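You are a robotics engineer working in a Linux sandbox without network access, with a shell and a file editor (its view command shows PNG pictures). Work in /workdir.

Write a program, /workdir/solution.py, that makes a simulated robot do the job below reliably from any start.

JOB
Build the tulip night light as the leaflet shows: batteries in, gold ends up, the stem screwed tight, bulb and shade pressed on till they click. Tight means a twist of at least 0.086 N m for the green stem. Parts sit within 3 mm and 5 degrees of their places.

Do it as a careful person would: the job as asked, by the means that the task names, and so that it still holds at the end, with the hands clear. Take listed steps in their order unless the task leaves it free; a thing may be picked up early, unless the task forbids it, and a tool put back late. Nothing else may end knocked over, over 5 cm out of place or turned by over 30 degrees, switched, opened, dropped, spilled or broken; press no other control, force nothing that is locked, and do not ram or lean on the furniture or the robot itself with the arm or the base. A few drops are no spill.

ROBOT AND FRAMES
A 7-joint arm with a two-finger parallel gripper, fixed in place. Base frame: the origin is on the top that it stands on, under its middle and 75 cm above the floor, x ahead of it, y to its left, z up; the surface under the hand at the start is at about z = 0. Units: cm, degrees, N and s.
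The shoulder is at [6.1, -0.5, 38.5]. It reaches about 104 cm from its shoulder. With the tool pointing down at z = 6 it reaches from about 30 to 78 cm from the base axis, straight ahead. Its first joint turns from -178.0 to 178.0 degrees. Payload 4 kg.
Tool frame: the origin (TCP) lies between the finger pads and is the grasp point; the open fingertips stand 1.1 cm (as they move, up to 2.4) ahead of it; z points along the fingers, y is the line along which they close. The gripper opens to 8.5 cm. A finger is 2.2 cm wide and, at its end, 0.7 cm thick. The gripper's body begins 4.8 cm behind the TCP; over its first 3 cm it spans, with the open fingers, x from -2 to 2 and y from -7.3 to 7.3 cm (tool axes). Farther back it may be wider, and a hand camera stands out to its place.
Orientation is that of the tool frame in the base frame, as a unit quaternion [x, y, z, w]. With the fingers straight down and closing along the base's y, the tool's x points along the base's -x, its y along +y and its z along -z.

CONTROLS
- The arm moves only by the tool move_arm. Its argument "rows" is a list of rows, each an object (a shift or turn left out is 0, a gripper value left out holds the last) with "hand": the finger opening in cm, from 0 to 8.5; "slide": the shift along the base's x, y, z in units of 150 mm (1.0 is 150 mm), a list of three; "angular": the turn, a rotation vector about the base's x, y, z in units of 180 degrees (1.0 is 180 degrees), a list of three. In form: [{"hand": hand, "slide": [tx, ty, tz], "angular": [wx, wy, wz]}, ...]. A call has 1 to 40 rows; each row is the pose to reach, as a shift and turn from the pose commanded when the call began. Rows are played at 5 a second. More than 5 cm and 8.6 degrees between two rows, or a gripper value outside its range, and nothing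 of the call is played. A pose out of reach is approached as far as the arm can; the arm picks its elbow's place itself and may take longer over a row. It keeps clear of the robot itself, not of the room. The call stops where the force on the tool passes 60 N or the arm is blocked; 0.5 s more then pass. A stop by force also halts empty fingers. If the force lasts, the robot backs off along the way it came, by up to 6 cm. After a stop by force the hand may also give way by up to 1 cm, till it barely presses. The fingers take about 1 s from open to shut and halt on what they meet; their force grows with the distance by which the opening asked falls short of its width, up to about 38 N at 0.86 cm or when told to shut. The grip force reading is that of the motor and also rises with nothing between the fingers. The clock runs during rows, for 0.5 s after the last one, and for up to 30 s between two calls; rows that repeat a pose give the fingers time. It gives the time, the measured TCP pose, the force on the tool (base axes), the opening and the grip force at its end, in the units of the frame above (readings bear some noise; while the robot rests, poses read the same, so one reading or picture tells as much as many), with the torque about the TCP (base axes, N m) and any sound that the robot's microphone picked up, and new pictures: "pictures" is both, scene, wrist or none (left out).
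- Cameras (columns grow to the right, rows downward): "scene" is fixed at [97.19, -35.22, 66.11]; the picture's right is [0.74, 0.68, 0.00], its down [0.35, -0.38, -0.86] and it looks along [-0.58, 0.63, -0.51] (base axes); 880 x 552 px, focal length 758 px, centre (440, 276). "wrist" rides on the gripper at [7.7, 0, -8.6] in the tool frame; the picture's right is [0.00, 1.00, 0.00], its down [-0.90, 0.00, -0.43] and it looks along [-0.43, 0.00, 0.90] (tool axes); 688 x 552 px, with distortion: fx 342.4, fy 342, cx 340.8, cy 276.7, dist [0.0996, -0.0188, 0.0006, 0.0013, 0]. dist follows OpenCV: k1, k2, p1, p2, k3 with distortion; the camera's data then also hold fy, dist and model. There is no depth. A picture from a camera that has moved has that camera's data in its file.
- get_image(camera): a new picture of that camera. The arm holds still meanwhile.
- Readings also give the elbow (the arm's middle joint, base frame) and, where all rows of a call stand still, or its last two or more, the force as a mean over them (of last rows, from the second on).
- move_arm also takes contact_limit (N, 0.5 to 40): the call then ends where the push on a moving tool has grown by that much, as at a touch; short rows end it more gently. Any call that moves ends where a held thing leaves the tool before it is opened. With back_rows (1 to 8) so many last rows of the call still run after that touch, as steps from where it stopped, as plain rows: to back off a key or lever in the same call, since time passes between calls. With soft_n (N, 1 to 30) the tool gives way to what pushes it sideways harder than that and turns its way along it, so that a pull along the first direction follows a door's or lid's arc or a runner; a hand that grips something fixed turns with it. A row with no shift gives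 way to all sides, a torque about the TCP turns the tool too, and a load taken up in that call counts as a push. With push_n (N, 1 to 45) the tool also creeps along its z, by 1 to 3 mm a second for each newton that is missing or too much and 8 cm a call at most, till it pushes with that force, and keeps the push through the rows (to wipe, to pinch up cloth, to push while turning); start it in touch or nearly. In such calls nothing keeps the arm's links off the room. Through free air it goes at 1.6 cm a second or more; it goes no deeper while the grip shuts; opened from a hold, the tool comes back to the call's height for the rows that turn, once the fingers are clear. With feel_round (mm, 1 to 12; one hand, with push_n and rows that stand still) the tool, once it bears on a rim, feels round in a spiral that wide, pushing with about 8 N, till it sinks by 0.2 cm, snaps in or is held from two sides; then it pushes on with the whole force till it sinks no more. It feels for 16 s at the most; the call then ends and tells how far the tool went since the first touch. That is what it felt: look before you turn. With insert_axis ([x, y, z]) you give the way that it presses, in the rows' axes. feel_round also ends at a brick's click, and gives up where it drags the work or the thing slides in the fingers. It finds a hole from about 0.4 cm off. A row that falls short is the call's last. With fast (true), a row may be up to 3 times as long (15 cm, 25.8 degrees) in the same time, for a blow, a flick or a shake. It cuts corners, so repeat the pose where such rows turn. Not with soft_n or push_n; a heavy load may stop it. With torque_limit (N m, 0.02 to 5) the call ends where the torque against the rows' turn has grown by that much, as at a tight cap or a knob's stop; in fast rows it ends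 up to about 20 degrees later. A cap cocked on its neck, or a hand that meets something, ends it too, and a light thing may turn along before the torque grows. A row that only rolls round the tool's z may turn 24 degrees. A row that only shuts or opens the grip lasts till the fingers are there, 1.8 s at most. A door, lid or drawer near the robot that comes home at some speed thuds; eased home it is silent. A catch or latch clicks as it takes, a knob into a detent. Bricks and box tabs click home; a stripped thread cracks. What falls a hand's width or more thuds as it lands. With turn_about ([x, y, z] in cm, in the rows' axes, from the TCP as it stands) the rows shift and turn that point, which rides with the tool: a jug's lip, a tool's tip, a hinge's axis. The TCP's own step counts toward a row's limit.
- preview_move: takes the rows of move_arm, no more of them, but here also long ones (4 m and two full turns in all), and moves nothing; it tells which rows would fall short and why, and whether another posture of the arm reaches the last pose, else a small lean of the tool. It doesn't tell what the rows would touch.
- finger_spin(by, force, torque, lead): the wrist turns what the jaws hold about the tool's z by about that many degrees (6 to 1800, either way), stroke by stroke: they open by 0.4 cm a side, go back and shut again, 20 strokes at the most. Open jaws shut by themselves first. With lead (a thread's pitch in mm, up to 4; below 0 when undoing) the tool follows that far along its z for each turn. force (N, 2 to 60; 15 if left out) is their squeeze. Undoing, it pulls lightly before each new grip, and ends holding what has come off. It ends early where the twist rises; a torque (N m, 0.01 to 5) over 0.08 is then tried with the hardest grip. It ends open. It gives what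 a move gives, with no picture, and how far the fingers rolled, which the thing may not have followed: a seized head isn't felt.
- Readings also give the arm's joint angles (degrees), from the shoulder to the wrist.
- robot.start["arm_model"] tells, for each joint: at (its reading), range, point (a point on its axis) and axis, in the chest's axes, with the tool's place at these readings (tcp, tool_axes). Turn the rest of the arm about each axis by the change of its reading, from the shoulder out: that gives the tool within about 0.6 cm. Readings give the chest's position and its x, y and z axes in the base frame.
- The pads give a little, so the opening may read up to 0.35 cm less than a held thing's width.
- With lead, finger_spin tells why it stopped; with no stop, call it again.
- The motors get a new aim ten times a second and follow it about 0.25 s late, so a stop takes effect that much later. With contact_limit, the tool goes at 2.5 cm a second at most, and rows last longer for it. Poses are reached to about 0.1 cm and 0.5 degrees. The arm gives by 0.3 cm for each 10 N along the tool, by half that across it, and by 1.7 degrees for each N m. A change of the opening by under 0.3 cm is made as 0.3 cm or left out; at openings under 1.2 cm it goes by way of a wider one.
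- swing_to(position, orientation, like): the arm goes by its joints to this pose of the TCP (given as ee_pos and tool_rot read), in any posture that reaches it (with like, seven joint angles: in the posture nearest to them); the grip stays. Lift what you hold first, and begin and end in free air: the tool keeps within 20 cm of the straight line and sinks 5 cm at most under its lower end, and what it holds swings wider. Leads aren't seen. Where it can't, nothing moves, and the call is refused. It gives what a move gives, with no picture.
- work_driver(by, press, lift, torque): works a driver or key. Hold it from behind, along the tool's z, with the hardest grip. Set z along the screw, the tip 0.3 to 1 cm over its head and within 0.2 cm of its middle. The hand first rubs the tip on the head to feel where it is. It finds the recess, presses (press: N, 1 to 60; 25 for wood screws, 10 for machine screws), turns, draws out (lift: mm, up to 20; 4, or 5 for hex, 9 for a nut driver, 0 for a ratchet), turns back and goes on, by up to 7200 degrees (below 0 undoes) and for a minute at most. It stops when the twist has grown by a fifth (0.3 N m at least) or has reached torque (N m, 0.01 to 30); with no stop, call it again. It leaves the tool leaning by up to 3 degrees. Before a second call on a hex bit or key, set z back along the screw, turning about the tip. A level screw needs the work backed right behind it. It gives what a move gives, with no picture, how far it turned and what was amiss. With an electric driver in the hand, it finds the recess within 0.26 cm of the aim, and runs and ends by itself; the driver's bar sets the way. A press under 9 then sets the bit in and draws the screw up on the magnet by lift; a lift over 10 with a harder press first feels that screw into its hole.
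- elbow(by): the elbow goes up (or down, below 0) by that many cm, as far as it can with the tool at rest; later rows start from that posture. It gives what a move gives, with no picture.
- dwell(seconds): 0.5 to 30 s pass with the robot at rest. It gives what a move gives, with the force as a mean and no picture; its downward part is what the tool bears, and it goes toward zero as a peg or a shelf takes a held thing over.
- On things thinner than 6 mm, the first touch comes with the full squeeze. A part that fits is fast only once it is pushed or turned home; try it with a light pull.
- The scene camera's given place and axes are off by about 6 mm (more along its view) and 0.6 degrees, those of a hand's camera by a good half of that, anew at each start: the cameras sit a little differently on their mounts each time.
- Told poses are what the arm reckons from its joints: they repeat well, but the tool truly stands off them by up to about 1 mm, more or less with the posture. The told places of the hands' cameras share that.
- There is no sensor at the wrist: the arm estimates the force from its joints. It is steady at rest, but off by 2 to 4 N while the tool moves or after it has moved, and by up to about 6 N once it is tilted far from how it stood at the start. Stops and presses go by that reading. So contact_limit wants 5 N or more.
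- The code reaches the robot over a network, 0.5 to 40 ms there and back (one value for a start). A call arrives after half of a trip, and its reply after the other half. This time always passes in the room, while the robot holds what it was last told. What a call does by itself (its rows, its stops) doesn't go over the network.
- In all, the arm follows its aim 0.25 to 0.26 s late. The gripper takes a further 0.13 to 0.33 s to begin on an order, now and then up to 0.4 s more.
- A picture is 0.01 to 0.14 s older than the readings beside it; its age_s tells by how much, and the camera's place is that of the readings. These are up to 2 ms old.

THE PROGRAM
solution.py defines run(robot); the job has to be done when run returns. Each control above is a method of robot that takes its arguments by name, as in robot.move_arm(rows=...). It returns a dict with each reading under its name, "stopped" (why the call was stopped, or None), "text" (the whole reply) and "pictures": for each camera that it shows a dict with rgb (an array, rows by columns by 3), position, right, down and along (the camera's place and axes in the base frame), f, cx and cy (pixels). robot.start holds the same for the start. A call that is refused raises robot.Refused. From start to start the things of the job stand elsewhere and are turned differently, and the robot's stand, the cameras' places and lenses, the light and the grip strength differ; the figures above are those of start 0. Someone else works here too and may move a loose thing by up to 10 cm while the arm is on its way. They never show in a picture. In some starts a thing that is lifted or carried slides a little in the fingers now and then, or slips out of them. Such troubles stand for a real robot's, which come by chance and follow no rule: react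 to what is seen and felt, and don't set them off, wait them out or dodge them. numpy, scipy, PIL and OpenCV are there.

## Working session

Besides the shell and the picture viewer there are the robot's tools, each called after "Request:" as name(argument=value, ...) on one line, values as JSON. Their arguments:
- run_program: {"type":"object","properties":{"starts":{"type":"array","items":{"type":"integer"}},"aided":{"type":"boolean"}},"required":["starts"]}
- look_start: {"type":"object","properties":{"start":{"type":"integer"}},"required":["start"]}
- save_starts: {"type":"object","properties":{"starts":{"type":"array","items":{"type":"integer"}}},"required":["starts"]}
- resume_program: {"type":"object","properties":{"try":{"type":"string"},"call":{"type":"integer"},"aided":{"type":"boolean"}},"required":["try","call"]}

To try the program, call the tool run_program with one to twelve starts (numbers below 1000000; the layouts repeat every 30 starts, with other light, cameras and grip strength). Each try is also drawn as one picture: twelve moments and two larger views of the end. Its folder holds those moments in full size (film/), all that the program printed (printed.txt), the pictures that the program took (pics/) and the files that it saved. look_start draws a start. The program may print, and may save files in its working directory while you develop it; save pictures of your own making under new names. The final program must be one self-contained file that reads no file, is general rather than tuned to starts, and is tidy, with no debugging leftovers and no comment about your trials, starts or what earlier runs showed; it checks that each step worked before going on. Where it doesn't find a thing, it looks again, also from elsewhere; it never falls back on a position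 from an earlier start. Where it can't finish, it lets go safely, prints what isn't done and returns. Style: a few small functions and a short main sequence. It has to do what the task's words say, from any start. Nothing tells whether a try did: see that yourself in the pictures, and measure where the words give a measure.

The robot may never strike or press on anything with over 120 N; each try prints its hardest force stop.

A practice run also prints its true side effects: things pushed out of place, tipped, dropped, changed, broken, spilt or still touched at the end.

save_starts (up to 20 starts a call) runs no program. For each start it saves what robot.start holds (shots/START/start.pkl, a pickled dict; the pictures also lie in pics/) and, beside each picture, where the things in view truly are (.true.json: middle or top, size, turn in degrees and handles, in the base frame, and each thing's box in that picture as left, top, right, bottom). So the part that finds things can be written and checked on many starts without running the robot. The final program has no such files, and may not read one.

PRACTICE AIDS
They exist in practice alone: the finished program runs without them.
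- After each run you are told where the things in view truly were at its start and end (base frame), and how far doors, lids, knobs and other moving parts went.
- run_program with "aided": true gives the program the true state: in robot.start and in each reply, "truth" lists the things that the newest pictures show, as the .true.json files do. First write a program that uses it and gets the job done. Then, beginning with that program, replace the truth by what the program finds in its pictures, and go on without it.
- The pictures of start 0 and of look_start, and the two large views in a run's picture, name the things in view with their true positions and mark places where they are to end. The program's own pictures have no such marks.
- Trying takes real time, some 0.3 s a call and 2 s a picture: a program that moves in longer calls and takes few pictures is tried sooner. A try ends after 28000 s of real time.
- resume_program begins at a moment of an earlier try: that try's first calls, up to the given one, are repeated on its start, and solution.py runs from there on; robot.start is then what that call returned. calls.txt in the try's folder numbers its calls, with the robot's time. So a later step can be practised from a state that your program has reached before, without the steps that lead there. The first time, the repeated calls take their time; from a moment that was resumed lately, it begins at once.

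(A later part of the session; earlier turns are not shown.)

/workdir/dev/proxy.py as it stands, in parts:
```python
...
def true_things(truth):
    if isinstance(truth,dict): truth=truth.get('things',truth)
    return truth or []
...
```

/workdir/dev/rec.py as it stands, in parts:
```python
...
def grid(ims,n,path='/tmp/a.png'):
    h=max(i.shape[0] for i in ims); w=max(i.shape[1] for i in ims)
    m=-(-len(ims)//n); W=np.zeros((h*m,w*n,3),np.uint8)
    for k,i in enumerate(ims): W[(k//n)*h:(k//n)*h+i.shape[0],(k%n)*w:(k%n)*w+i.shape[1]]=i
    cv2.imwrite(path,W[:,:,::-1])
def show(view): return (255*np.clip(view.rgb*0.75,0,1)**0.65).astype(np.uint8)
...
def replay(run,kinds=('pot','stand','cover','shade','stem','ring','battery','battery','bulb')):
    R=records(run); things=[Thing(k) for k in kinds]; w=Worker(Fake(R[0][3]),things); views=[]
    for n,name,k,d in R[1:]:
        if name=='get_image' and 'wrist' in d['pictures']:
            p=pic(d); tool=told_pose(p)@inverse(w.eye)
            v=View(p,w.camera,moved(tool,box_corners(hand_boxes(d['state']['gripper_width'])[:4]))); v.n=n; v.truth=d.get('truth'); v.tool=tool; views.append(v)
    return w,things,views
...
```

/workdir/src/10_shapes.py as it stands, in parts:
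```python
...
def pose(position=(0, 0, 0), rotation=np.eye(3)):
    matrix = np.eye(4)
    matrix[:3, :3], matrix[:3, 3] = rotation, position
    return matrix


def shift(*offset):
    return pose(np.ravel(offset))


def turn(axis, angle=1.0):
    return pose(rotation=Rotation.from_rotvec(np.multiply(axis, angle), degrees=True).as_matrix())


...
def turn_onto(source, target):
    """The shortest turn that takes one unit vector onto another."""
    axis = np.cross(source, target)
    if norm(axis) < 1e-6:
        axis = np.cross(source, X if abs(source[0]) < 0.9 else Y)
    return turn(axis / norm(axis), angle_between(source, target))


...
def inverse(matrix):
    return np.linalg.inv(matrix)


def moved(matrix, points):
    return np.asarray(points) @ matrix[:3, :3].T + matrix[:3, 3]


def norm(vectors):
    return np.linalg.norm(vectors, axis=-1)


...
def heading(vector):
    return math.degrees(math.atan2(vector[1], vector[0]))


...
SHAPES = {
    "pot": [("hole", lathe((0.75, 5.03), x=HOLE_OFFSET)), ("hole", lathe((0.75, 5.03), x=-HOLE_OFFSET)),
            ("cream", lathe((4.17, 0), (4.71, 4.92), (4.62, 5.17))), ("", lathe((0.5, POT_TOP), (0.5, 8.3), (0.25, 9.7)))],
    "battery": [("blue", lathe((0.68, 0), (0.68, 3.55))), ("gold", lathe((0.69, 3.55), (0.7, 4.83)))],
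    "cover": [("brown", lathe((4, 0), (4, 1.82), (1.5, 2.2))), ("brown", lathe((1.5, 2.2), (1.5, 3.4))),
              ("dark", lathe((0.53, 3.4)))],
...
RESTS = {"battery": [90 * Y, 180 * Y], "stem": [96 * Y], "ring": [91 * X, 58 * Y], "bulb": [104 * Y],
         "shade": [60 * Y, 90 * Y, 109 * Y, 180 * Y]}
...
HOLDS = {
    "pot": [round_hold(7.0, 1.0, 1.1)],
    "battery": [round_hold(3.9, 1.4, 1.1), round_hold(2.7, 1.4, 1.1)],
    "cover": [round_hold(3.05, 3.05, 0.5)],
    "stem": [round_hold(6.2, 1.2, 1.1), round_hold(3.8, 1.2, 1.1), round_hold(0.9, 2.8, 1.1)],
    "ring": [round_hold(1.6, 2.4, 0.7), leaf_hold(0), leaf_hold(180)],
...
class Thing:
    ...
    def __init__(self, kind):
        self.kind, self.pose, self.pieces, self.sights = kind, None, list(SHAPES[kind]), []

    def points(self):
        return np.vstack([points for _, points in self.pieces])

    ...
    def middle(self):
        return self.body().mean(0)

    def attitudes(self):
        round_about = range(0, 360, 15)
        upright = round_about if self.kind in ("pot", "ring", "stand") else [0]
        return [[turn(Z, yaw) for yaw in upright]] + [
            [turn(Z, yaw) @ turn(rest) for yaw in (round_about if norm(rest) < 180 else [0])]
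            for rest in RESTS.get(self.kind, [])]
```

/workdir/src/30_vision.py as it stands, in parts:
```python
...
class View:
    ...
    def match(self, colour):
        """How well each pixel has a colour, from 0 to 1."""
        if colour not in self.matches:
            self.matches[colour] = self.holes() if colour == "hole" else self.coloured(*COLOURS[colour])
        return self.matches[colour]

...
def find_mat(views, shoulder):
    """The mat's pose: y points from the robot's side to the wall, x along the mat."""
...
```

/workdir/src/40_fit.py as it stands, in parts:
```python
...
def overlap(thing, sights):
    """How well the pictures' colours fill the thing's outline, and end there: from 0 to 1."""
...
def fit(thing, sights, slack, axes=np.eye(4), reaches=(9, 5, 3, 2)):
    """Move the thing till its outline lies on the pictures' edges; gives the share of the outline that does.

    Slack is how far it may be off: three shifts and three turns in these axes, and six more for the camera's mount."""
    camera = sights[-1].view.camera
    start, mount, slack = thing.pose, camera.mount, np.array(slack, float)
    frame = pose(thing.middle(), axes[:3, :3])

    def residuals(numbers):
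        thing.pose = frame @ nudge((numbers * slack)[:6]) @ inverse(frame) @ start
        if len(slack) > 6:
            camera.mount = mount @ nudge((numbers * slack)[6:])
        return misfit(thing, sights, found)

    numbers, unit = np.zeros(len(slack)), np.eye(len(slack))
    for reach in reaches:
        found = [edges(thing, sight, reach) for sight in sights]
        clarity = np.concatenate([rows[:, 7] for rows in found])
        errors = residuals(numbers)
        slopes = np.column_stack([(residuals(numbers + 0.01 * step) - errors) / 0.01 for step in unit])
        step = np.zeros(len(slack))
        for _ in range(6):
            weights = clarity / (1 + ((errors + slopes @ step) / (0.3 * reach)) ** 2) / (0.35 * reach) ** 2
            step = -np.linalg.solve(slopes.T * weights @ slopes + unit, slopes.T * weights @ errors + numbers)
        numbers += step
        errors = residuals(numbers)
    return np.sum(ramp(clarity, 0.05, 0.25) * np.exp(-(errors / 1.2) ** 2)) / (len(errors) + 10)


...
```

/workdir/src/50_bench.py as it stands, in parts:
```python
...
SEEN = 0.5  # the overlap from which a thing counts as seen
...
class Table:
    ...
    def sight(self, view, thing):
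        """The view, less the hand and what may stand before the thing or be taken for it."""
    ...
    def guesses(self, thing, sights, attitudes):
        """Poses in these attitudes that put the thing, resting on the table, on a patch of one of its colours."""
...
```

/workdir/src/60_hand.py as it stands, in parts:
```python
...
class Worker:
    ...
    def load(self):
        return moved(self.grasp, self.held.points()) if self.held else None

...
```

```bash
cd /workdir && cat src/50_bench.py src/60_hand.py; cat dev/build.sh dev/proxy.py dev/rec.py dev/t_search.py dev/m1.py
```

```text
# ---------------------------------------------------------------- the table and what is on it

SEEN = 0.5  # the overlap from which a thing counts as seen
FLOOR = 11.5  # hand and load travel above this height, clear of any loose part


class Table:
    """The mat and the things on and around it."""

    def __init__(self, mat, things):
        self.mat, self.things = mat, things

    def inside(self, points):
        """How far points are inside the mat's edge."""
        return np.min(MAT[:2] - np.abs(moved(inverse(self.mat), points)[..., :2]), axis=-1)

    def ground(self, points, margin=0.0):
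        return MAT[2] * (self.inside(points) > -margin)

    def in_area(self, point):
        return self.inside(point) > -24 and moved(inverse(self.mat), point)[1] < MAT[1] + 4

    def known(self, *but):
        return [thing for thing in self.things if thing.pose is not None and thing not in but]

    def obstacles(self, *but):
        return np.vstack([[[0, 0, -100]]] + [thing.body() for thing in self.known(*but)])

    def near_furniture(self, points):
        """A cost for points near the leaflet, which leans behind the mat, or the trolley to the mat's left."""
        x, y, z = moved(inverse(self.mat), points).T
        leaflet = np.minimum(MAT[1] + 1.4 + 0.53 * z, 33) - y
        trolley = np.maximum(x + MAT[0] + 15, -4.5 - y)
        return sum(max(0, 1 - distance.min() / 5) ** 2 for distance in (leaflet, trolley))

    def sight(self, view, thing):
        """The view, less the hand and what may stand before the thing or be taken for it."""
        eye, bodies = view.pose[:3, 3], list(view.hand)
        distance = math.inf if thing.pose is None else norm(thing.middle() - eye)
        for other in self.known(thing):
            for colour, points in other.pieces:
                if colour in thing.colours() or norm(moved(other.pose, points.mean(0)) - eye) < distance:
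                    bodies.append(moved(other.pose, points))
        hidden = np.zeros(view.size[::-1], np.uint8)
        for body in bodies:
            if view.depth(body).max() > 1:
                paint(hidden, view.project(body), 1)
        return Sight(view, cv2.dilate(hidden, np.ones((5, 5), np.uint8)) == 0)

    def guesses(self, thing, sights, attitudes):
        """Poses in these attitudes that put the thing, resting on the table, on a patch of one of its colours."""
        lift = -moved(attitudes[0], thing.points())[:, 2].min()
        for sight, colour in itertools.product(sights, thing.colours()[:2]):
            middle = np.vstack([points for own, points in thing.pieces if own == colour]).mean(0)
            height = lift + moved(attitudes[0], middle)[2]
            for pixel in patches(sight, colour, height):
                ground = self.ground(sight.view.on_level(pixel[None], height)[0])
                place = sight.view.on_level(pixel[None], height + ground)[0]
                if self.in_area(place):
                    yield from (shift(place - moved(attitude, middle)) @ attitude for attitude in attitudes)

    def search(self, thing, views):
        """Look for a thing anywhere in these views, standing or lying; gives by how much the best fit wins."""
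        thing.pose = None
        sights, fits = [self.sight(view, thing) for view in views], []
        for attitudes in thing.attitudes():
            tried = []
            for thing.pose in self.guesses(thing, sights, attitudes):
                tried.append((overlap(thing, sights), thing.pose))
            for score, thing.pose in sorted(tried, key=lambda pair: -pair[0])[:4]:
                if score > 0.2:
                    support = fit(thing, sights, (1, 1, 0.25, 4, 4, 15))
                    score = overlap(thing, sights)
                    fits += [(score * support, thing.pose)] if score > SEEN and support > 0.3 else []
        fits.sort(key=lambda pair: -pair[0])
        thing.pose, thing.sights = fits[0][1] if fits else None, sights
        rivals = [score for score, other in fits if angle_between(other[:3, 2], thing.pose[:3, 2]) > 30]
        return fits[0][0] - max(rivals, default=0) if fits else 0

    def refine(self, thing):
        """Fit a thing to its latest sights; one that stands flat is set exactly on the mat or the table."""
        fit(thing, thing.sights, (1, 1, 0.3, 3, 3, 10), reaches=(12, 6, 3, 2))
        foot, rim = thing.pose[:3, 3], norm(thing.points()[thing.points()[:, 2] == 0]).max()
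        flat = abs(self.inside(foot)) > rim + 0.5
        level = self.ground(foot) if flat else MAT[2] * (foot[2] > MAT[2] / 2)
        if tilt(thing.pose) < (12 if flat else 2.5) and abs(foot[2] - level) < 1:
            thing.pose = pose([*foot[:2], level], turn(Z, heading(thing.pose[:3, 0]))[:3, :3])
            fit(thing, thing.sights, (0.5, 0.5, 0.02, 0.3, 0.3, 5), reaches=(4, 2))

    def update(self, thing, view):
        """Take a new view of a thing into account; False if it isn't where it was."""
        before, sight = thing.pose, self.sight(view, thing)
        thing.sights = thing.sights[-2:] + [sight]
        self.refine(thing)
        if overlap(thing, [sight]) > SEEN + 0.1 and norm(thing.pose[:3, 3] - before[:3, 3]) < 1.5:
            return True
        self.search(thing, [view])
        return False


# ---------------------------------------------------------------- looking and moving over the table

def clearance(tool, opening, obstacles, load=None):
    """The least distance, up to 3, from the hand and its load (points in the tool frame) to any obstacle point."""
    local = moved(inverse(tool), obstacles)
    local = local[np.abs(local[:, :2]).max(1) < 13]
    if not len(local):
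        return 3.0
    boxes, folded = hand_boxes(opening), np.c_[local[:, 0], np.abs(local[:, 1]), local[:, 2]]
    room = norm(np.maximum(np.maximum(boxes[:, :1] - folded, folded - boxes[:, 1:]), 0)).min()
    return min(3.0, room, 3.0 if load is None else cKDTree(local).query(load, distance_upper_bound=3)[0].min())


def hand_points(tool, opening, load=None):
    points = box_corners(hand_boxes(opening)).reshape(-1, 3)
    return moved(tool, points if load is None else np.vstack([points, load]))


class Worker:
    """The arm with its camera at the table. Grasp is the pose of the held thing in the tool frame."""

    def __init__(self, robot, things):
        self.robot, self.arm, self.camera = robot, Arm(robot), Camera()
        self.eye = inverse(self.arm.tool) @ told_pose(robot.start["pictures"]["wrist"])
        scene = View(robot.start["pictures"]["scene"], Camera())
        self.table = Table(find_mat([scene], self.arm.shoulder)[0], things)
        self.held, self.grasp = None, None

    def load(self):
        return moved(self.grasp, self.held.points()) if self.held else None

    def crowding(self, tools, opening, obstacles, load=None, least=0.3):
        """A cost for how near hand and load come to things and furniture; infinite if nearer than least."""
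        room = min(clearance(tool, opening, obstacles, load) for tool in tools)
        hand = np.vstack([hand_points(tool, opening) for tool in tools])
        if room < least or np.min(hand[:, 2] - self.table.ground(hand, 0.5)) < 0.08:
            return math.inf
        elbow = [moved(link, pivot) for link, pivot in zip(self.arm.chain(self.arm.posture(tools[0])), self.arm.pivots)]
        return 4 * ramp(room, 2.5, 0) ** 2 + 4 * self.table.near_furniture(np.vstack([hand, elbow[2:]]))

    def go(self, goal, opening=None):
        """Travel to a pose, straight if it is near, else by way of the lowest safe height."""
        arm, load, obstacles = self.arm, self.load(), self.table.obstacles(self.held)
        before, after = arm.width, arm.width if opening is None else opening
        least = min(2.5, clearance(arm.aim, before, obstacles, load), clearance(goal, after, obstacles, load)) - 0.3

        def free(path, width):
            return all(clearance(tool, width, obstacles, load) >= least for tool in path)

        up = over = arm.aim
        if rows_between(arm.aim, goal, 5) > 2.5 or not free(straight(arm.aim, goal, 1), max(before, after)):
            for height in np.arange(FLOOR + 2, 46, 1.5):
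                up, over = arm.raised(arm.aim, height), arm.raised(goal, height)
                sweep = arm.sweep(up, over)
                if (min(hand_points(tool, before, load)[:, 2].min() for tool in sweep) > FLOOR
                        and free(straight(arm.aim, up, 1) + sweep, before) and free(straight(over, goal, 1), after)):
                    break
            else:
                raise Trouble("no free way was found")
        self.must(rows_between(arm.aim, up, 1) < 0.02 or arm.line(up))
        self.must(over is up or arm.swing(over))
        if abs(after - before) > 0.3:
            arm.grip(after)
        self.must(rows_between(arm.aim, goal, 1) < 0.02 or arm.line(goal))

    def must(self, arrived):
        if not arrived:
            raise Trouble(f"the arm stopped on its way: {self.arm.state['stopped']}")

    def look(self):
        picture = self.robot.get_image(camera="wrist")["pictures"]["wrist"]
        tool = told_pose(picture) @ inverse(self.eye)
        if self.held:
            self.held.pose = tool @ self.grasp
        return View(picture, self.camera, moved(tool, box_corners(hand_boxes(self.arm.width)[:4])))

    def viewpoint(self, target, distance, slant, earlier=(), thing=None):
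        """A pose from which the camera sees a point at about this slant, and unlike the earlier views."""
        bearing, options = heading(target - self.arm.shoulder), []
        for lean, roll, pitch in itertools.product((-20, 0, 20, 40, 55), range(-120, 121, 30), (-15, 0, 15)):
            tool = turn(Z, bearing) @ turn(Y, -lean) @ DOWN @ turn(Z, roll) @ turn(Y, pitch)
            eye = tool @ self.eye
            tool = shift(target - distance * eye[:3, 2] - eye[:3, 3]) @ tool
            alike = sum(ramp(norm(turn_vector(inverse(view.told) @ eye)), 90, 0) for view in earlier)
            options.append((self.arm.strain(tool) + 6 * alike + ((angle_between(eye[:3, 2], -Z) - slant) / 15) ** 2
                            + (abs(lean) + abs(pitch)) / 40 + rows_between(self.arm.aim, tool, 4) / 12, tool))
        obstacles, others = self.table.obstacles(self.held), self.table.obstacles(self.held, thing)

        def surcharge(tool):
            local = moved(inverse(tool @ self.eye), others)
            blocked = np.any((norm(local[:, :2]) < 2.5) & (local[:, 2] > 0) & (local[:, 2] < distance - 2))
            low = ramp(hand_points(tool, 8.5, self.load())[:, 2].min(), FLOOR, 0)
            return self.crowding([tool], 8.5, obstacles, self.load(), least=2.5) + 4 * blocked + 40 * low

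        tool = cheapest(options, surcharge)[1]
        if tool is None:
            raise Trouble("a place can't be looked at")
        return tool

    def look_at(self, target, distance, slant=25, earlier=(), thing=None):
        self.go(self.viewpoint(target, distance, slant, earlier, thing), None if self.held else 8.5)
        return self.look()

    def find(self, thing, near=None):
        """Look round till a thing is found: first where it was last, then all over the table."""
        places = [moved(self.table.mat, [x, y, 0]) for x, y in ((-15, 2), (15, 2), (30, -18), (0, -22), (-25, -15))]
        views = []
        for place in ([] if near is None else [[*near[:2], 2]] * 2) + places:
            views.append(self.look_at(np.array(place), 40, earlier=views[-1:]))
            self.table.search(thing, views[-1:])
            if thing.pose is not None:
                return
        raise Trouble(f"the {thing.kind} was not found")

    def inspect(self, thing, last=None):
        """Look closely at a thing, from more sides while it is unclear how it lies."""
        views = []
        for _ in range(5):
            if thing.pose is None:
                self.find(thing, last)
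                views = []
            last = thing.middle()
            views.append(self.look_at(last, 26, 33, views, thing))
            older = [sight.view for sight in thing.sights[-2:]]
            lead = self.table.search(thing, older + views[-1:])
            if thing.pose is None or overlap(thing, thing.sights[-1:]) < SEEN:
                lead = min(self.table.search(thing, views[-1:]), 0)
            if lead > 0.08 or thing.pose is not None and len(views) > 2:
                return self.table.refine(thing)
        raise Trouble(f"the {thing.kind} can't be seen clearly")
#!/bin/bash
# build.sh [dev main file]: concatenates the parts into solution.py
cd /workdir
if [ -n "$1" ]; then cat src/*.py dev/proxy.py "$@" > solution.py; else cat src/*.py > solution.py; fi
python3 -m py_compile solution.py && wc -l solution.py


# ---- development only
import pickle, time, traceback
np.set_printoptions(precision=2, suppress=True, linewidth=200)
def LOG(*a):
    with open('log.txt','a') as f: print(*a,file=f)
class Proxy:
    def __init__(s,robot):
        s._r=robot; s.start=robot.start; s.Refused=robot.Refused; s.n=0; s.rec=[]; s.truth=robot.start.get('truth'); s.last=robot.start
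        s._keep('start',{},robot.start)
    def _keep(s,name,k,r):
        d={a:b for a,b in r.items() if a!='pictures'}; d['pictures']={}
        for c,p in (r.get('pictures') or {}).items():
            q=dict(p); q['png']=cv2.imencode('.png',q.pop('rgb'))[1]; d['pictures'][c]=q
        d['state']={a:s.last[a] for a in ('ee_pos','tool_rot','gripper_width','time')}
        with open('rec.pkl','ab') as f: pickle.dump((s.n,name,k,d),f)
    def __getattr__(s,name):
        def f(**k):
            try: r=getattr(s._r,name)(**k)
            except s.Refused as e:
                LOG(s.n,name,'REFUSED',e); raise
            s.n+=1
            if r.get('truth'): s.truth=r['truth']
            if 'ee_pos' in r: s.last=r
            s._keep(name,k,r)
            if name=='preview_move':
                if 'would fall short' in r['text']: LOG(s.n,'preview',r['text'][:300].replace('\n',' '))
            elif name=='get_image': LOG(s.n,'picture')
            else:
                extra=[l for l in r['text'].split('\n') if not l.startswith(('time','ee_pos','tool_rot','contact_force:','moment:','gripper_','joint','elbow','chest','pictures'))]
                LOG(s.n,name,{a:(b if a!='rows' else len(b)) for a,b in k.items() if a not in('position','orientation','like')},'t%.0f'%r['time'],np.array(r['ee_pos']),'F',r['contact_force'],'w%.2f'%r['gripper_width'],'q',[round(q) for q in r['joint angles']],' | '.join(extra)[:260])
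            return r
        return f
def true_things(truth):
    if isinstance(truth,dict): truth=truth.get('things',truth)
    return truth or []
HEIGHT=dict(pot=9.7,battery=5.0,cover=3.4,stem=10.0,ring=6.4,bulb=3.0,shade=5.3,stand=1.8)
def true_error(truth,thing):
    c=[x for x in true_things(truth) if x['name'].endswith(thing.kind) and (thing.kind!='stand' or 'battery' in x['name'])]
    if thing.pose is None: return '%s NONE %s'%(thing.kind,[x['centre'] for x in c])
    m=moved(thing.pose,[0,0,HEIGHT[thing.kind]/2])
    s='%s %s tilt %.1f'%(thing.kind,m,tilt(thing.pose))
    if not c: return s
    x=min(c,key=lambda x:norm(m-x['centre']))
    return s+' ERR %s true tilt %.0f'%(m-x['centre'],x['tilt'])+(' dyaw %.0f'%((heading(thing.pose[:,0])-x['yaw']+90)%180-90) if thing.kind in('pot','ring') else '')
import pickle,glob,sys,os,json,time
SRC=''.join(open(f).read() for f in sorted(glob.glob('/workdir/src/*.py')))+open('/workdir/dev/proxy.py').read()
exec(SRC)
def records(run):
    out=[]
    with open(f'/workdir/runs/{run}/rec.pkl','rb') as f:
        while True:
            try: out.append(pickle.load(f))
            except EOFError: return out
def pic(d,cam='wrist'):
    p=dict(d['pictures'][cam]); p['rgb']=cv2.imdecode(p['png'],1); return p
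def tool_of(d): return pose(d['ee_pos'],Rotation.from_quat(d['tool_rot']).as_matrix())
def grid(ims,n,path='/tmp/a.png'):
    h=max(i.shape[0] for i in ims); w=max(i.shape[1] for i in ims)
    m=-(-len(ims)//n); W=np.zeros((h*m,w*n,3),np.uint8)
    for k,i in enumerate(ims): W[(k//n)*h:(k//n)*h+i.shape[0],(k%n)*w:(k%n)*w+i.shape[1]]=i
    cv2.imwrite(path,W[:,:,::-1])
def show(view): return (255*np.clip(view.rgb*0.75,0,1)**0.65).astype(np.uint8)
class Fake:
    def __init__(s,start): s.start=dict(start); s.start['pictures']={c:pic(start,c) for c in start['pictures']}
def replay(run,kinds=('pot','stand','cover','shade','stem','ring','battery','battery','bulb')):
    R=records(run); things=[Thing(k) for k in kinds]; w=Worker(Fake(R[0][3]),things); views=[]
    for n,name,k,d in R[1:]:
        if name=='get_image' and 'wrist' in d['pictures']:
            p=pic(d); tool=told_pose(p)@inverse(w.eye)
            v=View(p,w.camera,moved(tool,box_corners(hand_boxes(d['state']['gripper_width'])[:4]))); v.n=n; v.truth=d.get('truth'); v.tool=tool; views.append(v)
    return w,things,views
def overlay(view,things,table=None,scale=1,edge=False):
    im=cv2.resize(show(view),None,fx=scale,fy=scale,interpolation=cv2.INTER_CUBIC)
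    for t in things:
        if t.pose is None: continue
        s=table.sight(view,t) if table else Sight(view,np.ones(view.size[::-1],bool))
        for c,sp,m,nn in outline(t,s):
            for p in m: cv2.circle(im,tuple(np.round((p+.5)*scale-.5).astype(int)),0 if scale<3 else 1,(255,0,0),-1)
        if edge:
            for r in edges(t,s,2):
                if r[7]>.05: cv2.circle(im,tuple(np.round((r[5:7]+.5)*scale-.5).astype(int)),0 if scale<3 else 1,(0,255,255),-1)
    return im
def crop(im,view,point,half,scale=1):
    c=((view.project(np.array(point,float))+.5)*scale).astype(int); h=half*scale
    im=cv2.copyMakeBorder(im,h,h,h,h,cv2.BORDER_CONSTANT); c=np.clip(c,0,np.array(im.shape[1::-1])-2*h)
    return im[c[1]:c[1]+2*h,c[0]:c[0]+2*h]
def true_thing(x):
    k=x['name'].split()[-1]; t=Thing(k)
    t.pose=shift(x['centre'])@turn(Z,x['yaw'])@turn(Y,x['tilt'])@shift(0,0,-HEIGHT[k]/2)
    if x['tilt']==0: t.pose[2,3]=x['foot_top_z'][0]
    return t
def truths(views):
    out={}
    for v in views:
        for x in true_things(v.truth):
            k=x['name'].split()[-1]
            if k in HOLDS or x['name']=='battery stand': out[(k,round(x['centre'][0]/3),round(x['centre'][1]/3))]=x
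    return [true_thing(x) for x in out.values()]
exec(open('/workdir/dev/rec.py').read())
for run in sys.argv[1:]:
    w,things,V=replay(run); T=w.table; T.mat,_=find_mat(V[:2],w.arm.shoulder); pot=things[0]
    tr=[x for v in V[::-1] for x in true_things(v.truth)]
    T.search(pot,V[:2]); print(run,true_error(tr,pot))
    fit(pot,[T.sight(v,pot) for v in V[:5]],(1,1,.3,3,3,10,.3,.3,.3,.4,.4,.4)); print(true_error(tr,pot),w.camera.mount[:3,3],turn_vector(w.camera.mount))
    for t in things[1:]:
        t0=time.process_time(); lead=T.search(t,V[:2]); print('  ',true_error(tr,t),'lead %.2f'%lead,'%.1fs'%(time.process_time()-t0), t.pose is not None and 'ov %.2f sup %.2f'%(overlap(t,t.sights),fit(t,t.sights,[.001]*6,reaches=(2,))))
    for t in things[2:]:
        if t.pose is None: continue
        near=sorted(V,key=lambda v:norm(t.middle()-v.pose[:3,3])+.03*norm(v.project(t.middle())-v.centre))
        lead=T.search(t,V[:2]+near[1:2]); T.refine(t); print('  close',true_error(tr,t),'lead %.2f'%lead,'ov %.2f sup %.2f'%(overlap(t,t.sights),fit(t,t.sights,[.001]*6,reaches=(2,))))
def run(robot):
    R=Proxy(robot)
    try:
        things=[Thing(k) for k in ('pot','stand','cover','shade','stem','ring','battery','battery','bulb')]
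        w=Worker(R,things); arm=w.arm; T=w.table
        places=[moved(T.mat,[x,0,0]) for x in (-12,12)]
        first=w.viewpoint(places[0],50,15)
        arm.line(pose([*moved(T.mat,[0,-10,0])[:2],max(arm.aim[2,3],33)],arm.aim[:3,:3]),4)
        arm.swing(first)
        views=[w.look(),w.look_at(places[1],50,15)]
        T.mat,sc=find_mat(views,arm.shoulder); LOG('mat',T.mat[:2,3],heading(T.mat[:,0]),sc,[x for x in true_things(R.truth) if x['name'].endswith('mat')])
        for t in things:
            t0=time.process_time(); lead=T.search(t,views); LOG('survey',true_error(R.truth,t),'lead %.2f'%lead,'%.1fs'%(time.process_time()-t0))
        # data from true places
        tr=[x for x in true_things(robot.start.get('truth'))+true_things(R.truth)]
        seen=[]
        for x in true_things(R.truth):
            k=x['name'].split()[-1]
            if k not in HOLDS: continue
            vs=[]
            for d,sl in ([(24,20),(30,35),(24,25),(32,30)] if k=='pot' else [(27,35),(22,25)]):
                try: vs.append(w.look_at(np.array(x['centre']),d,sl,vs))
                except Trouble as e: LOG('TROUBLE',k,e)
    except Exception:
        LOG(traceback.format_exc()); print(traceback.format_exc()[-600:])
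```

View /workdir/start0/pics/000_scene.png

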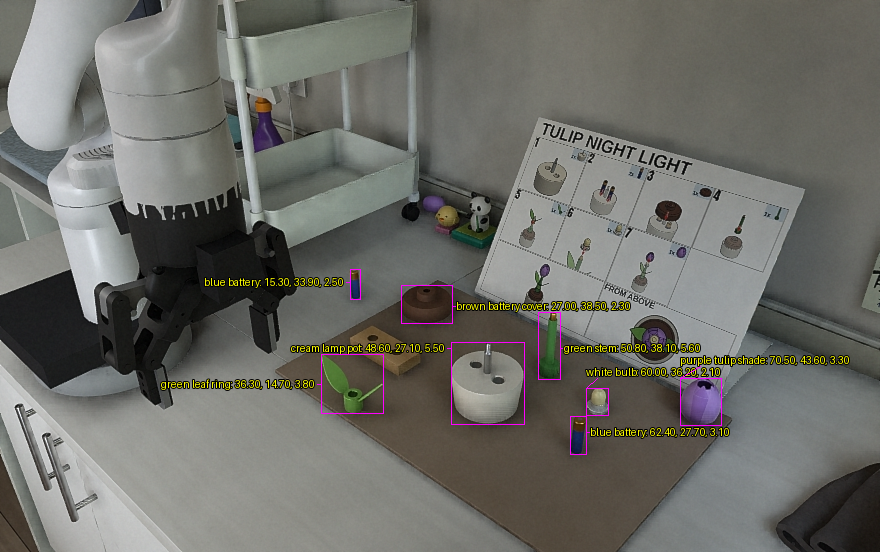

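```bash
cd /workdir && cat dev/lib0.py dev/e5.py; ls runs runs/010_start27 runs/011_start26; cat shots/26/*.true.json | head -c 5000; ls shots/26 shots/26/*
```

```text
import numpy as np, pickle, os, math, time
from scipy.spatial.transform import Rotation as Rot
np.set_printoptions(precision=2, suppress=True, linewidth=160)
def unit(v):
    v=np.asarray(v,float); return v/np.linalg.norm(v)
def frame(z,xhint):
    z=unit(z); x=np.asarray(xhint,float); x=unit(x-z*(x@z)); return np.column_stack([x,np.cross(z,x),z])
def down(yaw):
    a=math.radians(yaw); return frame([0,0,-1],[math.cos(a),math.sin(a),0])
CAM_P=np.array([7.7,0,-8.6]); CAM_R=np.array([[0,1,0],[-.902,0,-.4316],[-.4316,0,.902]]).T
class Arm:
    def __init__(s,robot):
        s.r=robot; s.last=robot.start; s.n=0; s.log=[]
    @property
    def p(s): return np.array(s.last['ee_pos'],float)
    @property
    def R(s): return Rot.from_quat(s.last['tool_rot']).as_matrix()
    def call(s,name,show=False,**k):
        s.last=getattr(s.r,name)(**k)
        if show: print(name,{a:b for a,b in k.items() if a!='rows'},'->',s.brief())
        return s.last
    def brief(s):
        L=s.last
        extra=[l for l in L['text'].split('\n') if not l.startswith(('time','ee_pos','tool_rot','contact_force:','moment:','gripper_','joint','elbow','chest','pictures'))]
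        return 't%.1f p%s F%s M%s w%.2f g%.1f %s'%(L['time'],s.p,L['contact_force'],L['moment'],L['gripper_width'],L['gripper_force'],' | '.join(extra))
    def go(s,p=None,R=None,hand=None,step=3.0,turn=7.0,hold=1,show=False,**k):
        dp=np.zeros(3) if p is None else np.asarray(p,float)-s.p
        dw=np.zeros(3) if R is None else Rot.from_matrix(R@s.R.T).as_rotvec(degrees=True)
        n=max(1,math.ceil(max(np.linalg.norm(dp)/step,np.linalg.norm(dw)/turn)))
        if n+hold>40:
            s.go(s.p+dp/2,Rot.from_rotvec(dw/2,degrees=True).as_matrix()@s.R,hand,step,turn,0,show,**k)
            return s.go(p,R,hand,step,turn,hold,show,**k)
        rows=[dict(slide=list(dp*min(i+1,n)/n/15),angular=list(dw*min(i+1,n)/n/180)) for i in range(n+hold)]
        if hand is not None:
            for r in rows: r['hand']=hand
        return s.call('move_arm',show,rows=rows,**k)
    def grip(s,w,show=False):
        return s.call('move_arm',show,rows=[dict(hand=w)]*3)
    def swing(s,p,R,show=False,**k):
        return s.call('swing_to',show,position=[float(v) for v in p],orientation=[float(v) for v in Rot.from_matrix(R).as_quat()],**k)
    def snap(s,tag,cam='wrist'):
        r=s.r.get_image(camera=cam)
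        d=dict(r); d['pose']=(s.p,s.R)
        pickle.dump(d,open('%s.pkl'%tag,'wb'))
        return r
    def view(s,target,dist,yaw,pitch=0):
        "camera at azimuth yaw from the target; tool pitched"
        R=down(yaw)@Rot.from_euler('y',pitch,degrees=True).as_matrix()
        along=R@CAM_R[:,2]
        return np.asarray(target,float)-along*dist-R@CAM_P,R
def things(r):
    T={}
    t=r['truth']
    if isinstance(t,dict): t=t.get('things',t)
    for x in t:
        n=x['name'].split()[-1]
        if n=='battery' and n in T: n='battery2'
        T[n]=x
    return T
class Kin:
    def __init__(s,start):
        m=start['arm_model']; c=np.array(start['chest position'])
        s.at=np.array(m['at']); s.lim=np.array(m['range']); s.pt=np.array(m['point'])+c; s.ax=np.array(m['axis'],float)
        s.ax/=np.linalg.norm(s.ax,axis=1)[:,None]
        s.tcp=np.array(m['tcp'])+c; s.R0=Rot.from_quat(start['tool_rot']).as_matrix()
    def fk(s,q):
        Rs=Rot.from_rotvec(s.ax*(np.asarray(q)-s.at)[:,None],degrees=True).as_matrix()
        R=np.eye(3); t=np.zeros(3); P=[];W=[]
        for i in range(7):
            P.append(R@s.pt[i]+t); W.append(R@s.ax[i])
            t=t+R@(s.pt[i]-Rs[i]@s.pt[i]); R=R@Rs[i]
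        return R@s.tcp+t,R@s.R0,np.array(P),np.array(W)
    def ik(s,p,R,q3=0):
        w=np.asarray(p)-31*R[:,2]; az=math.degrees(math.atan2(w[1],w[0]-6))
        best=None
        yaw=math.degrees(math.atan2(R[1,1],R[0,1]))+90
        for q5,q6 in ((0,60),(0,-40),(60,60),(-60,60)):
            q=np.array([az,40,q3,70,q5,q6,(yaw-az+180)%360-180],float)
            for it in range(40):
                a,B,P,W=s.fk(q)
                e=np.r_[p-a,Rot.from_matrix(R@B.T).as_rotvec()*30]
                if np.abs(e).max()<.01: break
                J=np.vstack([np.cross(W,a-P).T,W.T*30]); J[:,2]=0
                d=np.degrees(J.T@np.linalg.solve(J@J.T+np.eye(6)*1,e))
                q+=d*min(1,25/np.abs(d).max()); q=(q+180)%360-180
            if np.abs(e).max()<.05 and (q>s.lim[:,0]).all() and (q<s.lim[:,1]).all(): return q
        return None
def run(robot):
    A=Arm(robot); K=Kin(pickle.load(open('/workdir/shots/27/start.pkl','rb')))
    def T(): return things(robot.preview_move(rows=[dict(slide=[0,0,0])]))
    def tell(n): x=T().get(n); print('   TRUE',n,x and (x['centre'],x['yaw'],x['tilt'],x['foot_top_z']))
    def az(c): return math.degrees(math.atan2(c[1],c[0]-6))
    def over(c,z,yaw,hand=None):
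        if A.p[2]<z: A.go([A.p[0],A.p[1],z])
        A.go([c[0],c[1],max(z,A.p[2])],down(yaw),step=4.5,turn=8,hand=hand,hold=0)
    def pick(n,h,w,wg,yaw=None,up=28):
        x=T()[n]; c=x['centre']; yaw=az(c) if yaw is None else yaw
        over(c,up,yaw,w)
        A.go([c[0],c[1],x['foot_top_z'][0]+h+3],down(yaw))
        x=T()[n]; c=x['centre']; z=x['foot_top_z'][0]+h
        A.go([c[0],c[1],z+3],down(yaw)); A.go([c[0],c[1],z],down(yaw),step=1.5)
        A.grip(wg,show=True)
    P=np.array([43.8,-27.8,.6]); Z=np.array([0,0,1.]); y=az(P)
    A.go(P+Z*22); A.go(P+Z*16.2,down(y+80),hand=2.5)
    for tq in (.13,.16,.2):
        A.call('finger_spin',True,by=360,force=15,torque=tq,lead=1); tell('stem'); tell('pot'); print(A.last['joint angles'])
    A.go(P+Z*26); A.go(P+Z*26,down(y))
    pick('ring',3.5,4.5,1.4,yaw=69-180+0*90)
    over(P,28,y); A.go(P+Z*22.6,down(y));A.go(P+Z*22.6,down(y),show=True); A.snap('ring_over')
    A.go(P+Z*13.6,down(y),step=.5,contact_limit=6,show=True); tell('ring')
    A.grip(4.5); tell('ring'); A.go(P+Z*28); A.snap('ring_done')
    pick('bulb',3.0,4,0)
    over(P,28,y); A.go(P+Z*22.2,down(y));A.go(P+Z*22.2,down(y),show=True); A.snap('bulb_over')
    A.go(P+Z*20,down(y),step=.3,contact_limit=5,show=True); tell('bulb')
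    for f in (8,14,20,26):
        A.call('move_arm',True,rows=[{}]*8,push_n=f); tell('bulb')
    A.grip(4); tell('bulb'); A.go(P+Z*28); A.snap('bulb_done')
    pick('shade',3.2,7,0)
    over(P,28,y); A.go(P+Z*24.2,down(y));A.go(P+Z*24.2,down(y),show=True); A.snap('shade_over')
    A.go(P+Z*20,down(y),step=.3,contact_limit=5,show=True); tell('shade')
    for f in (8,14,20,26):
        A.call('move_arm',True,rows=[{}]*8,push_n=f); tell('shade')
    A.grip(7); tell('shade'); A.go(P+Z*32); A.snap('shade_done')
runs:
003_start33
005_start0
006_start0
007_start0
008_start27
008_start5
009_start27
010_start27
011_start17
011_start26
011_start3

runs/010_start27:
bulb_done.pkl
bulb_over.pkl
calls.txt
film
film.png
log.txt
pics
printed.txt
ring_done.pkl
ring_over.pkl
sc.pkl
shade_done.pkl
shade_over.pkl
solution.py

runs/011_start26:
calls.txt
film
film.png
log.txt
pics
printed.txt
rec.pkl
solution.py
shots/26/start.pkl

shots/26:
pics
start.pkl

shots/26/pics:
000_scene.json
000_scene.png
000_scene.true.json
000_wrist.json
000_wrist.png
000_wrist.true.jsoncat: 'shots/26/*.true.json': No such file or directory
```

```bash
cd /workdir && cat > dev/t_lay.py <<'E'
exec(open('/workdir/dev/rec.py').read())
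for s in range(30):
    tr={}
    for c in ('scene','wrist'):
        for x in true_things(json.load(open(f'shots/{s}/pics/000_{c}.true.json'))): tr[(x['name'],round(x['centre'][0]))]=x
    m=[x for x in tr.values() if x['name'].endswith('mat')]
    if not m: print(s,'nomat'); continue
    m=m[0]; M=shift(*m['centre'][:2],0)@turn(Z,m['yaw'])
    if moved(inverse(M),[6,0,0])[1]>0: M=M@turn(Z,180)
    o=[]
    for x in tr.values():
        k=x['name'].split()[-1]
        if k in HOLDS or x['name']=='battery stand':
            p=moved(inverse(M),x['centre']); o.append('%s(%.0f,%.0f z%.1f r%.0f%s)'%(k[:3],p[0],p[1],x['foot_top_z'][0],norm(np.array(x['centre'][:2])),' T%.0f'%x['tilt'] if x['tilt'] else ''))
    print(s,' '.join(sorted(o)))
E
python3 dev/t_lay.py
```

```text
0 nomat
1 nomat
2 bat(-0,-4 z0.6 r55) bat(-5,9 z0.6 r59) bul(24,12 z0.6 r84) cov(-24,11 z0.6 r47) pot(13,2 z0.6 r70) rin(-10,-12 z0.6 r43) sha(2,-15 z0.6 r54) sta(-17,-4 z0.6 r41) ste(-8,-2 z0.6 r50)
3 bat(-7,6 z0.6 r55) bul(9,-10 z0.6 r60) cov(-11,-13 z0.6 r40) pot(-18,11 z0.6 r50) rin(21,1 z0.6 r76) sha(-1,-29 z-0.9 r47 T109) sta(-17,-4 z0.6 r40) ste(4,-1 z0.6 r59)
4 nomat
5 bat(6,-6 z0.6 r53) bat(7,13 z0.6 r64) bul(6,5 z0.6 r58) cov(-15,6 z0.6 r43) pot(-10,-13 z0.6 r35) rin(-1,-3 z0.6 r48) sha(20,5 z0.6 r70) sta(-17,-4 z0.6 r34) ste(3,-14 z0.6 r47)
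6 bat(-25,11 z0.6 r47) bat(5,-14 z0.6 r57) bul(-3,-1 z0.6 r54) cov(-17,9 z0.6 r50) pot(8,-6 z0.6 r62) rin(-6,9 z0.6 r58) sha(22,12 z0.6 r82) sta(-17,-4 z0.6 r41) ste(23,-14 z0.6 r74)
7 nomat
8 nomat
9 bat(-1,15 z0.6 r61) bat(1,7 z0.6 r57) bul(14,-16 z0.6 r58) cov(-3,0 z0.6 r49) pot(-17,-14 z0.6 r30) rin(14,10 z0.6 r69) sha(30,7 z0.0 r82) sta(-17,-4 z0.6 r36) ste(-17,2 z0.6 r41)
10 bat(-22,1 z0.6 r46) bat(-6,-14 z0.6 r54) bul(2,-3 z0.6 r65) cov(-22,9 z0.6 r51) pot(6,-13 z0.6 r66) rin(-4,7 z0.6 r65) sha(19,6 z0.6 r84) sta(-17,-4 z0.6 r48) ste(15,-10 z0.6 r76)
11 bat(-9,11 z0.6 r56) bat(4,-15 z0.6 r54) bul(13,-15 z0.6 r63) cov(-21,-12 z0.6 r32) pot(0,-2 z0.6 r55) rin(19,11 z0.6 r78) sha(23,-4 z0.6 r75) sta(-17,-4 z0.6 r40) ste(30,10 z0.0 r88)
12 bat(4,-10 z0.6 r55) bat(4,-16 z0.6 r53) bul(6,2 z0.6 r61) cov(-2,12 z0.6 r60) pot(-5,-13 z0.6 r45) rin(26,-4 z0.6 r77) sha(15,3 z0.6 r70) sta(-17,-4 z0.6 r38) ste(5,-6 z0.6 r57)
13 bat(-29,9 z-0.1 r41 T90) bat(-30,-1 z0.0 r31) bul(17,2 z0.6 r67) cov(-12,7 z0.6 r48) pot(3,-2 z0.6 r54) rin(22,-11 z0.6 r67) sha(33,8 z0.0 r85) sta(-17,-4 z0.6 r36) ste(16,8 z0.6 r69)
14 bat(-12,-14 z0.6 r40) bat(-29,-6 z0.0 r30) bul(24,-1 z0.6 r77) cov(-16,11 z0.6 r52) pot(6,2 z0.6 r63) rin(-2,-10 z0.6 r50) sha(36,15 z-1.0 r95 T90) sta(-17,-4 z0.6 r40) ste(-13,-10 z0.6 r40)
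15 bat(-19,16 z0.6 r60) bat(-8,7 z0.6 r61) bul(4,15 z0.6 r76) cov(-16,-12 z0.6 r46) pot(1,-15 z0.6 r60) rin(-1,1 z0.6 r65) sha(19,-3 z0.6 r81) sta(-17,-4 z0.6 r48) ste(21,7 z0.6 r87)
16 nomat
17 bat(2,-15 z0.6 r62) bat(8,-6 z0.6 r70) bul(16,6 z0.6 r82) cov(-26,7 z0.6 r49) pot(-2,3 z0.6 r65) rin(-3,-8 z0.6 r59) sha(13,-26 z0.0 r71 T180) sta(-17,-4 z0.6 r48) ste(6,-12 z0.6 r66)
18 nomat
19 nomat
20 bat(-0,-13 z0.6 r41) bat(-26,11 z0.6 r42) bul(32,3 z0.0 r77) cov(-11,10 z0.6 r48) pot(5,0 z0.6 r52) rin(21,5 z0.6 r68) sha(22,-13 z0.6 r62) sta(-17,-4 z0.6 r33) ste(4,-13 z0.6 r45)
21 bat(12,-5 z0.6 r56) bat(4,-2 z0.6 r50) bul(3,12 z0.6 r58) cov(-4,-11 z0.6 r38) pot(-8,9 z0.6 r49) rin(9,-15 z0.6 r49) sha(22,-5 z0.6 r65) sta(-17,-4 z0.6 r33) ste(9,6 z0.6 r59)
22 nomat
23 nomat
24 nomat
25 nomat
26 nomat
27 bat(-10,-14 z0.6 r40) bat(-17,-13 z0.6 r34) bul(19,7 z0.6 r76) cov(-20,6 z0.6 r44) pot(3,-16 z0.6 r52) rin(11,1 z0.6 r65) sha(25,-10 z0.6 r74) sta(-17,-4 z0.6 r39) ste(20,-4 z0.6 r72)
28 bat(-9,11 z0.6 r53) bat(1,3 z0.6 r55) bul(23,-3 z0.6 r72) cov(-21,10 z0.6 r46) pot(11,3 z0.6 r63) rin(35,7 z0.0 r87) sha(6,-17 z0.6 r52) sta(-17,-4 z0.6 r37) ste(16,-9 z0.6 r63)
29 nomat
```

```bash
cd /workdir && cat > dev/t_pot.py <<'E'
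exec(open('/workdir/dev/rec.py').read())
w,things,V=replay(sys.argv[1]); T=w.table; T.mat,_=find_mat(V[:2],w.arm.shoulder); pot=things[0]
sights=[T.sight(v,pot) for v in V[:2]]
tried=[]
for pot.pose in T.guesses(pot,sights,pot.attitudes()[0]): tried.append((overlap(pot,sights),pot.pose))
print(len(tried))
for s,p in sorted(tried,key=lambda p:-p[0])[:12]: print('%.2f'%s,p[:3,3],heading(p[:,0]),moved(inverse(T.mat),p[:3,3]))
print([x['centre'] for x in true_things(V[1].truth) if 'pot' in x['name']])
grid([show(v) for v in V[:2]]+[np.dstack([(255*v.match('hole')).astype(np.uint8)]*3) for v in V[:2]],2)
E
python3 dev/t_pot.py 011_start26
```

```text
1008
0.89 [67.23  2.95  0.  ] 75.0 [-11.12  20.63   0.  ]
0.89 [67.23  2.95  0.  ] -105.00000000000001 [-11.12  20.63   0.  ]
0.88 [67.23  2.95  0.  ] 59.99999999999999 [-11.12  20.63   0.  ]
0.88 [67.23  2.95  0.  ] -120.00000000000001 [-11.12  20.63   0.  ]
0.87 [66.68  2.95  0.  ] 75.0 [-11.5   20.25   0.  ]
0.87 [66.68  2.95  0.  ] -105.00000000000001 [-11.5   20.25   0.  ]
0.85 [67.23  2.95  0.  ] 89.99999999999999 [-11.12  20.63   0.  ]
0.85 [67.23  2.95  0.  ] -90.00000000000001 [-11.12  20.63   0.  ]
0.84 [ 61.38 -14.42   0.6 ] 89.99999999999999 [-2.97  4.21  0.6 ]
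0.84 [ 61.38 -14.42   0.6 ] -90.00000000000001 [-2.97  4.21  0.6 ]
0.84 [66.68  2.95  0.  ] 59.99999999999999 [-11.5   20.25   0.  ]
0.84 [66.68  2.95  0.  ] -120.00000000000001 [-11.5   20.25   0.  ]
[[61.5, -13.8, 5.5]]
```

```bash
cd /workdir && python3 - <<'E'
import re
p='src/50_bench.py'; s=open(p).read()
old=s[s.index("            tried = []\n"):s.index("        fits.sort(key")]
new='''            guesses, tried = [], []
            for thing.pose in self.guesses(thing, sights, attitudes):
                guesses.append((overlap(thing, sights), thing.pose))
            for score, thing.pose in sorted(guesses, key=lambda pair: -pair[0]):
                if score < 0.2 or len(tried) > 8:
                    break
                if sum(norm(thing.middle() - middle) < 2 for middle in tried) < 3:
                    tried.append(thing.middle())
                    support = fit(thing, sights, (1, 1, 0.25, 4, 4, 15))
                    score = overlap(thing, sights)
                    fits += [(score * support, thing.pose)] if score > SEEN and support > 0.3 else []
'''
s=s.replace(old,new); open(p,'w').write(s)
p='src/10_shapes.py'; s=open(p).read()
old=s[s.index("    def attitudes(self):"):]
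new='''    def is_round(self):
        return self.kind != "stand" and all(norm(points.mean(0)[:2]) < 0.5 for _, points in self.pieces)

    def attitudes(self):
        """The turns in which it may stand, then those for each way of lying."""
        upright = [self.yaw] if self.is_round() else range(0, 180, 15)
        return [[turn(Z, yaw) for yaw in upright]] + [
            [turn(Z, yaw) @ turn(rest) for yaw in (range(0, 360, 15) if norm(rest) < 180 else [0])]
            for rest in RESTS.get(self.kind, [])]
'''
s=s.replace(old,new)
s=s.replace('''self.kind, self.pose, self.pieces, self.sights = kind, None, list(SHAPES[kind]), []''','''self.kind, self.pieces = kind, list(SHAPES[kind])
        self.pose, self.yaw, self.sights = None, 0, []''')
open(p,'w').write(s)
p='src/40_fit.py'; s=open(p).read()
s=s.replace('''        errors = residuals(numbers)
    return np.sum(''','''        errors = residuals(numbers)
    if thing.is_round():
        thing.pose = pose(thing.pose[:3, 3], (turn_onto(start[:3, 2], thing.pose[:3, 2]) @ start)[:3, :3])
    return np.sum(''')
open(p,'w').write(s)
E
python3 dev/t_search.py 011_start26 011_start3
```

```text
011_start26 pot [ 61.56 -13.74   4.85] tilt 1.0 ERR [ 0.06  0.06 -0.65] true tilt 0 dyaw -0
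pot [ 61.49 -13.84   5.24] tilt 0.5 ERR [-0.01 -0.04 -0.26] true tilt 0 dyaw -0 [ 0.03  0.24 -0.44] [0.23 0.03 0.04]
   stand [ 46.16 -10.75   1.3 ] tilt 0.7 ERR [-0.04  0.05 -0.2 ] true tilt 0 lead 0.79 0.2s ov 0.91 sup 0.87
   cover [48.48  2.05  2.29] tilt 0.5 ERR [-0.02 -0.15 -0.01] true tilt 0 lead 0.80 0.3s ov 0.96 sup 0.83
   shade [ 78.74 -20.51   2.93] tilt 0.9 ERR [ 0.04  0.09 -0.37] true tilt 0 lead 0.14 0.8s ov 0.93 sup 0.82
   stem [ 90.44 -36.86   1.09] tilt 88.8 ERR [ 0.14  0.04 -0.61] true tilt 86 lead 0.65 0.7s ov 0.85 sup 0.76
   ring [ 57.13 -33.64   3.5 ] tilt 0.9 ERR [ 0.03 -0.04 -0.3 ] true tilt 0 dyaw 1 lead 0.61 0.4s ov 1.00 sup 0.84
   battery [ 50.77 -22.51   3.  ] tilt 0.3 ERR [-0.03 -0.01 -0.1 ] true tilt 0 lead 0.34 0.4s ov 0.81 sup 0.69
   battery [39.87 -6.89  3.07] tilt 0.4 ERR [-0.03  0.01 -0.03] true tilt 0 lead 0.25 0.2s ov 0.82 sup 0.57
   bulb [ 67.52 -40.35   1.73] tilt 0.6 ERR [ 0.02  0.05 -0.37] true tilt 0 lead 0.55 0.5s ov 0.99 sup 0.84
  close cover [48.43  2.23  1.74] tilt 0.3 ERR [-0.07  0.03 -0.56] true tilt 0 lead 0.74 ov 0.93 sup 0.62
  close shade [ 78.75 -20.56   3.2 ] tilt 0.2 ERR [ 0.05  0.04 -0.1 ] true tilt 0 lead 0.18 ov 0.95 sup 0.73
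  close stem [ 90.39 -36.98   1.6 ] tilt 84.1 ERR [ 0.09 -0.08 -0.1 ] true tilt 86 lead 0.51 ov 0.93 sup 0.75
  close ring [ 57.15 -33.6    3.74] tilt 0.5 ERR [ 0.05 -0.   -0.06] true tilt 0 dyaw 1 lead 0.58 ov 0.99 sup 0.72
  close battery [ 50.79 -22.56   3.09] tilt 0.0 ERR [-0.01 -0.06 -0.01] true tilt 0 lead 0.70 ov 0.87 sup 0.79
  close battery [39.99 -6.88  3.09] tilt 0.1 ERR [ 0.09  0.02 -0.01] true tilt 0 lead 0.52 ov 0.72 sup 0.64
  close bulb [ 67.54 -40.34   2.08] tilt 0.1 ERR [ 0.04  0.06 -0.02] true tilt 0 lead 0.43 ov 0.98 sup 0.68
011_start3 pot [29.77 40.52  5.45] tilt 1.0 ERR [-0.13 -0.08 -0.05] true tilt 0 dyaw -1
pot [29.97 40.62  5.34] tilt 0.6 ERR [ 0.07  0.02 -0.16] true tilt 0 dyaw -0 [ 0.22 -0.2   0.09] [-0.01 -0.1  -0.02]
   stand [31.02 25.38  1.34] tilt 11.9 ERR [ 0.02 -0.12 -0.16] true tilt 0 lead 0.61 0.2s ov 0.75 sup 0.81
   cover [36.6  16.16  2.21] tilt 1.8 ERR [ 0.    0.06 -0.09] true tilt 0 lead 0.78 0.4s ov 0.94 sup 0.83
   shade [46.96  0.66  2.21] tilt 104.7 ERR [ 0.06  0.16 -0.09] true tilt 109 lead 0.10 0.4s ov 0.88 sup 0.52
   stem [51.97 28.6   5.37] tilt 0.3 ERR [ 0.07 -0.   -0.23] true tilt 0 lead 0.68 0.8s ov 0.98 sup 0.70
   ring [69.28 30.12  3.5 ] tilt 1.4 ERR [ 0.08 -0.08 -0.3 ] true tilt 0 dyaw 0 lead 0.36 0.4s ov 0.95 sup 0.84
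   battery [41.51 35.68  3.22] tilt 0.3 ERR [ 0.11 -0.02  0.12] true tilt 0 lead 0.38 0.6s ov 0.72 sup 0.52
   battery [41.47 32.49  3.15] tilt 1.2 ERR [ 0.07 -0.01  0.05] true tilt 0 lead 0.25 0.3s ov 0.57 sup 0.45
   bulb [56.79 19.35  2.  ] tilt 0.4 ERR [-0.01 -0.05 -0.1 ] true tilt 0 lead 0.44 0.5s ov 0.96 sup 0.70
  close cover [36.66 16.15  2.26] tilt 0.4 ERR [ 0.06  0.05 -0.04] true tilt 0 lead 0.79 ov 0.95 sup 0.75
  close shade [46.93  0.46  2.05] tilt 108.4 ERR [ 0.03 -0.04 -0.25] true tilt 109 lead 0.27 ov 0.92 sup 0.70
  close stem [51.94 28.61  5.58] tilt 0.1 ERR [ 0.04  0.01 -0.02] true tilt 0 lead 0.78 ov 1.00 sup 0.73
  close ring [69.18 30.21  3.77] tilt 0.3 ERR [-0.02  0.01 -0.03] true tilt 0 dyaw 0 lead 0.58 ov 0.96 sup 0.76
  close battery [41.5  35.69  3.1 ] tilt 0.1 ERR [ 0.1  -0.01  0.  ] true tilt 0 lead 0.58 ov 0.85 sup 0.66
  close battery [41.49 32.51  3.1 ] tilt 0.1 ERR [ 0.09  0.01 -0.  ] true tilt 0 lead 0.54 ov 0.78 sup 0.66
  close bulb [56.86 19.4   2.08] tilt 0.1 ERR [ 0.06  0.   -0.02] true tilt 0 lead 0.55 ov 0.98 sup 0.73
```

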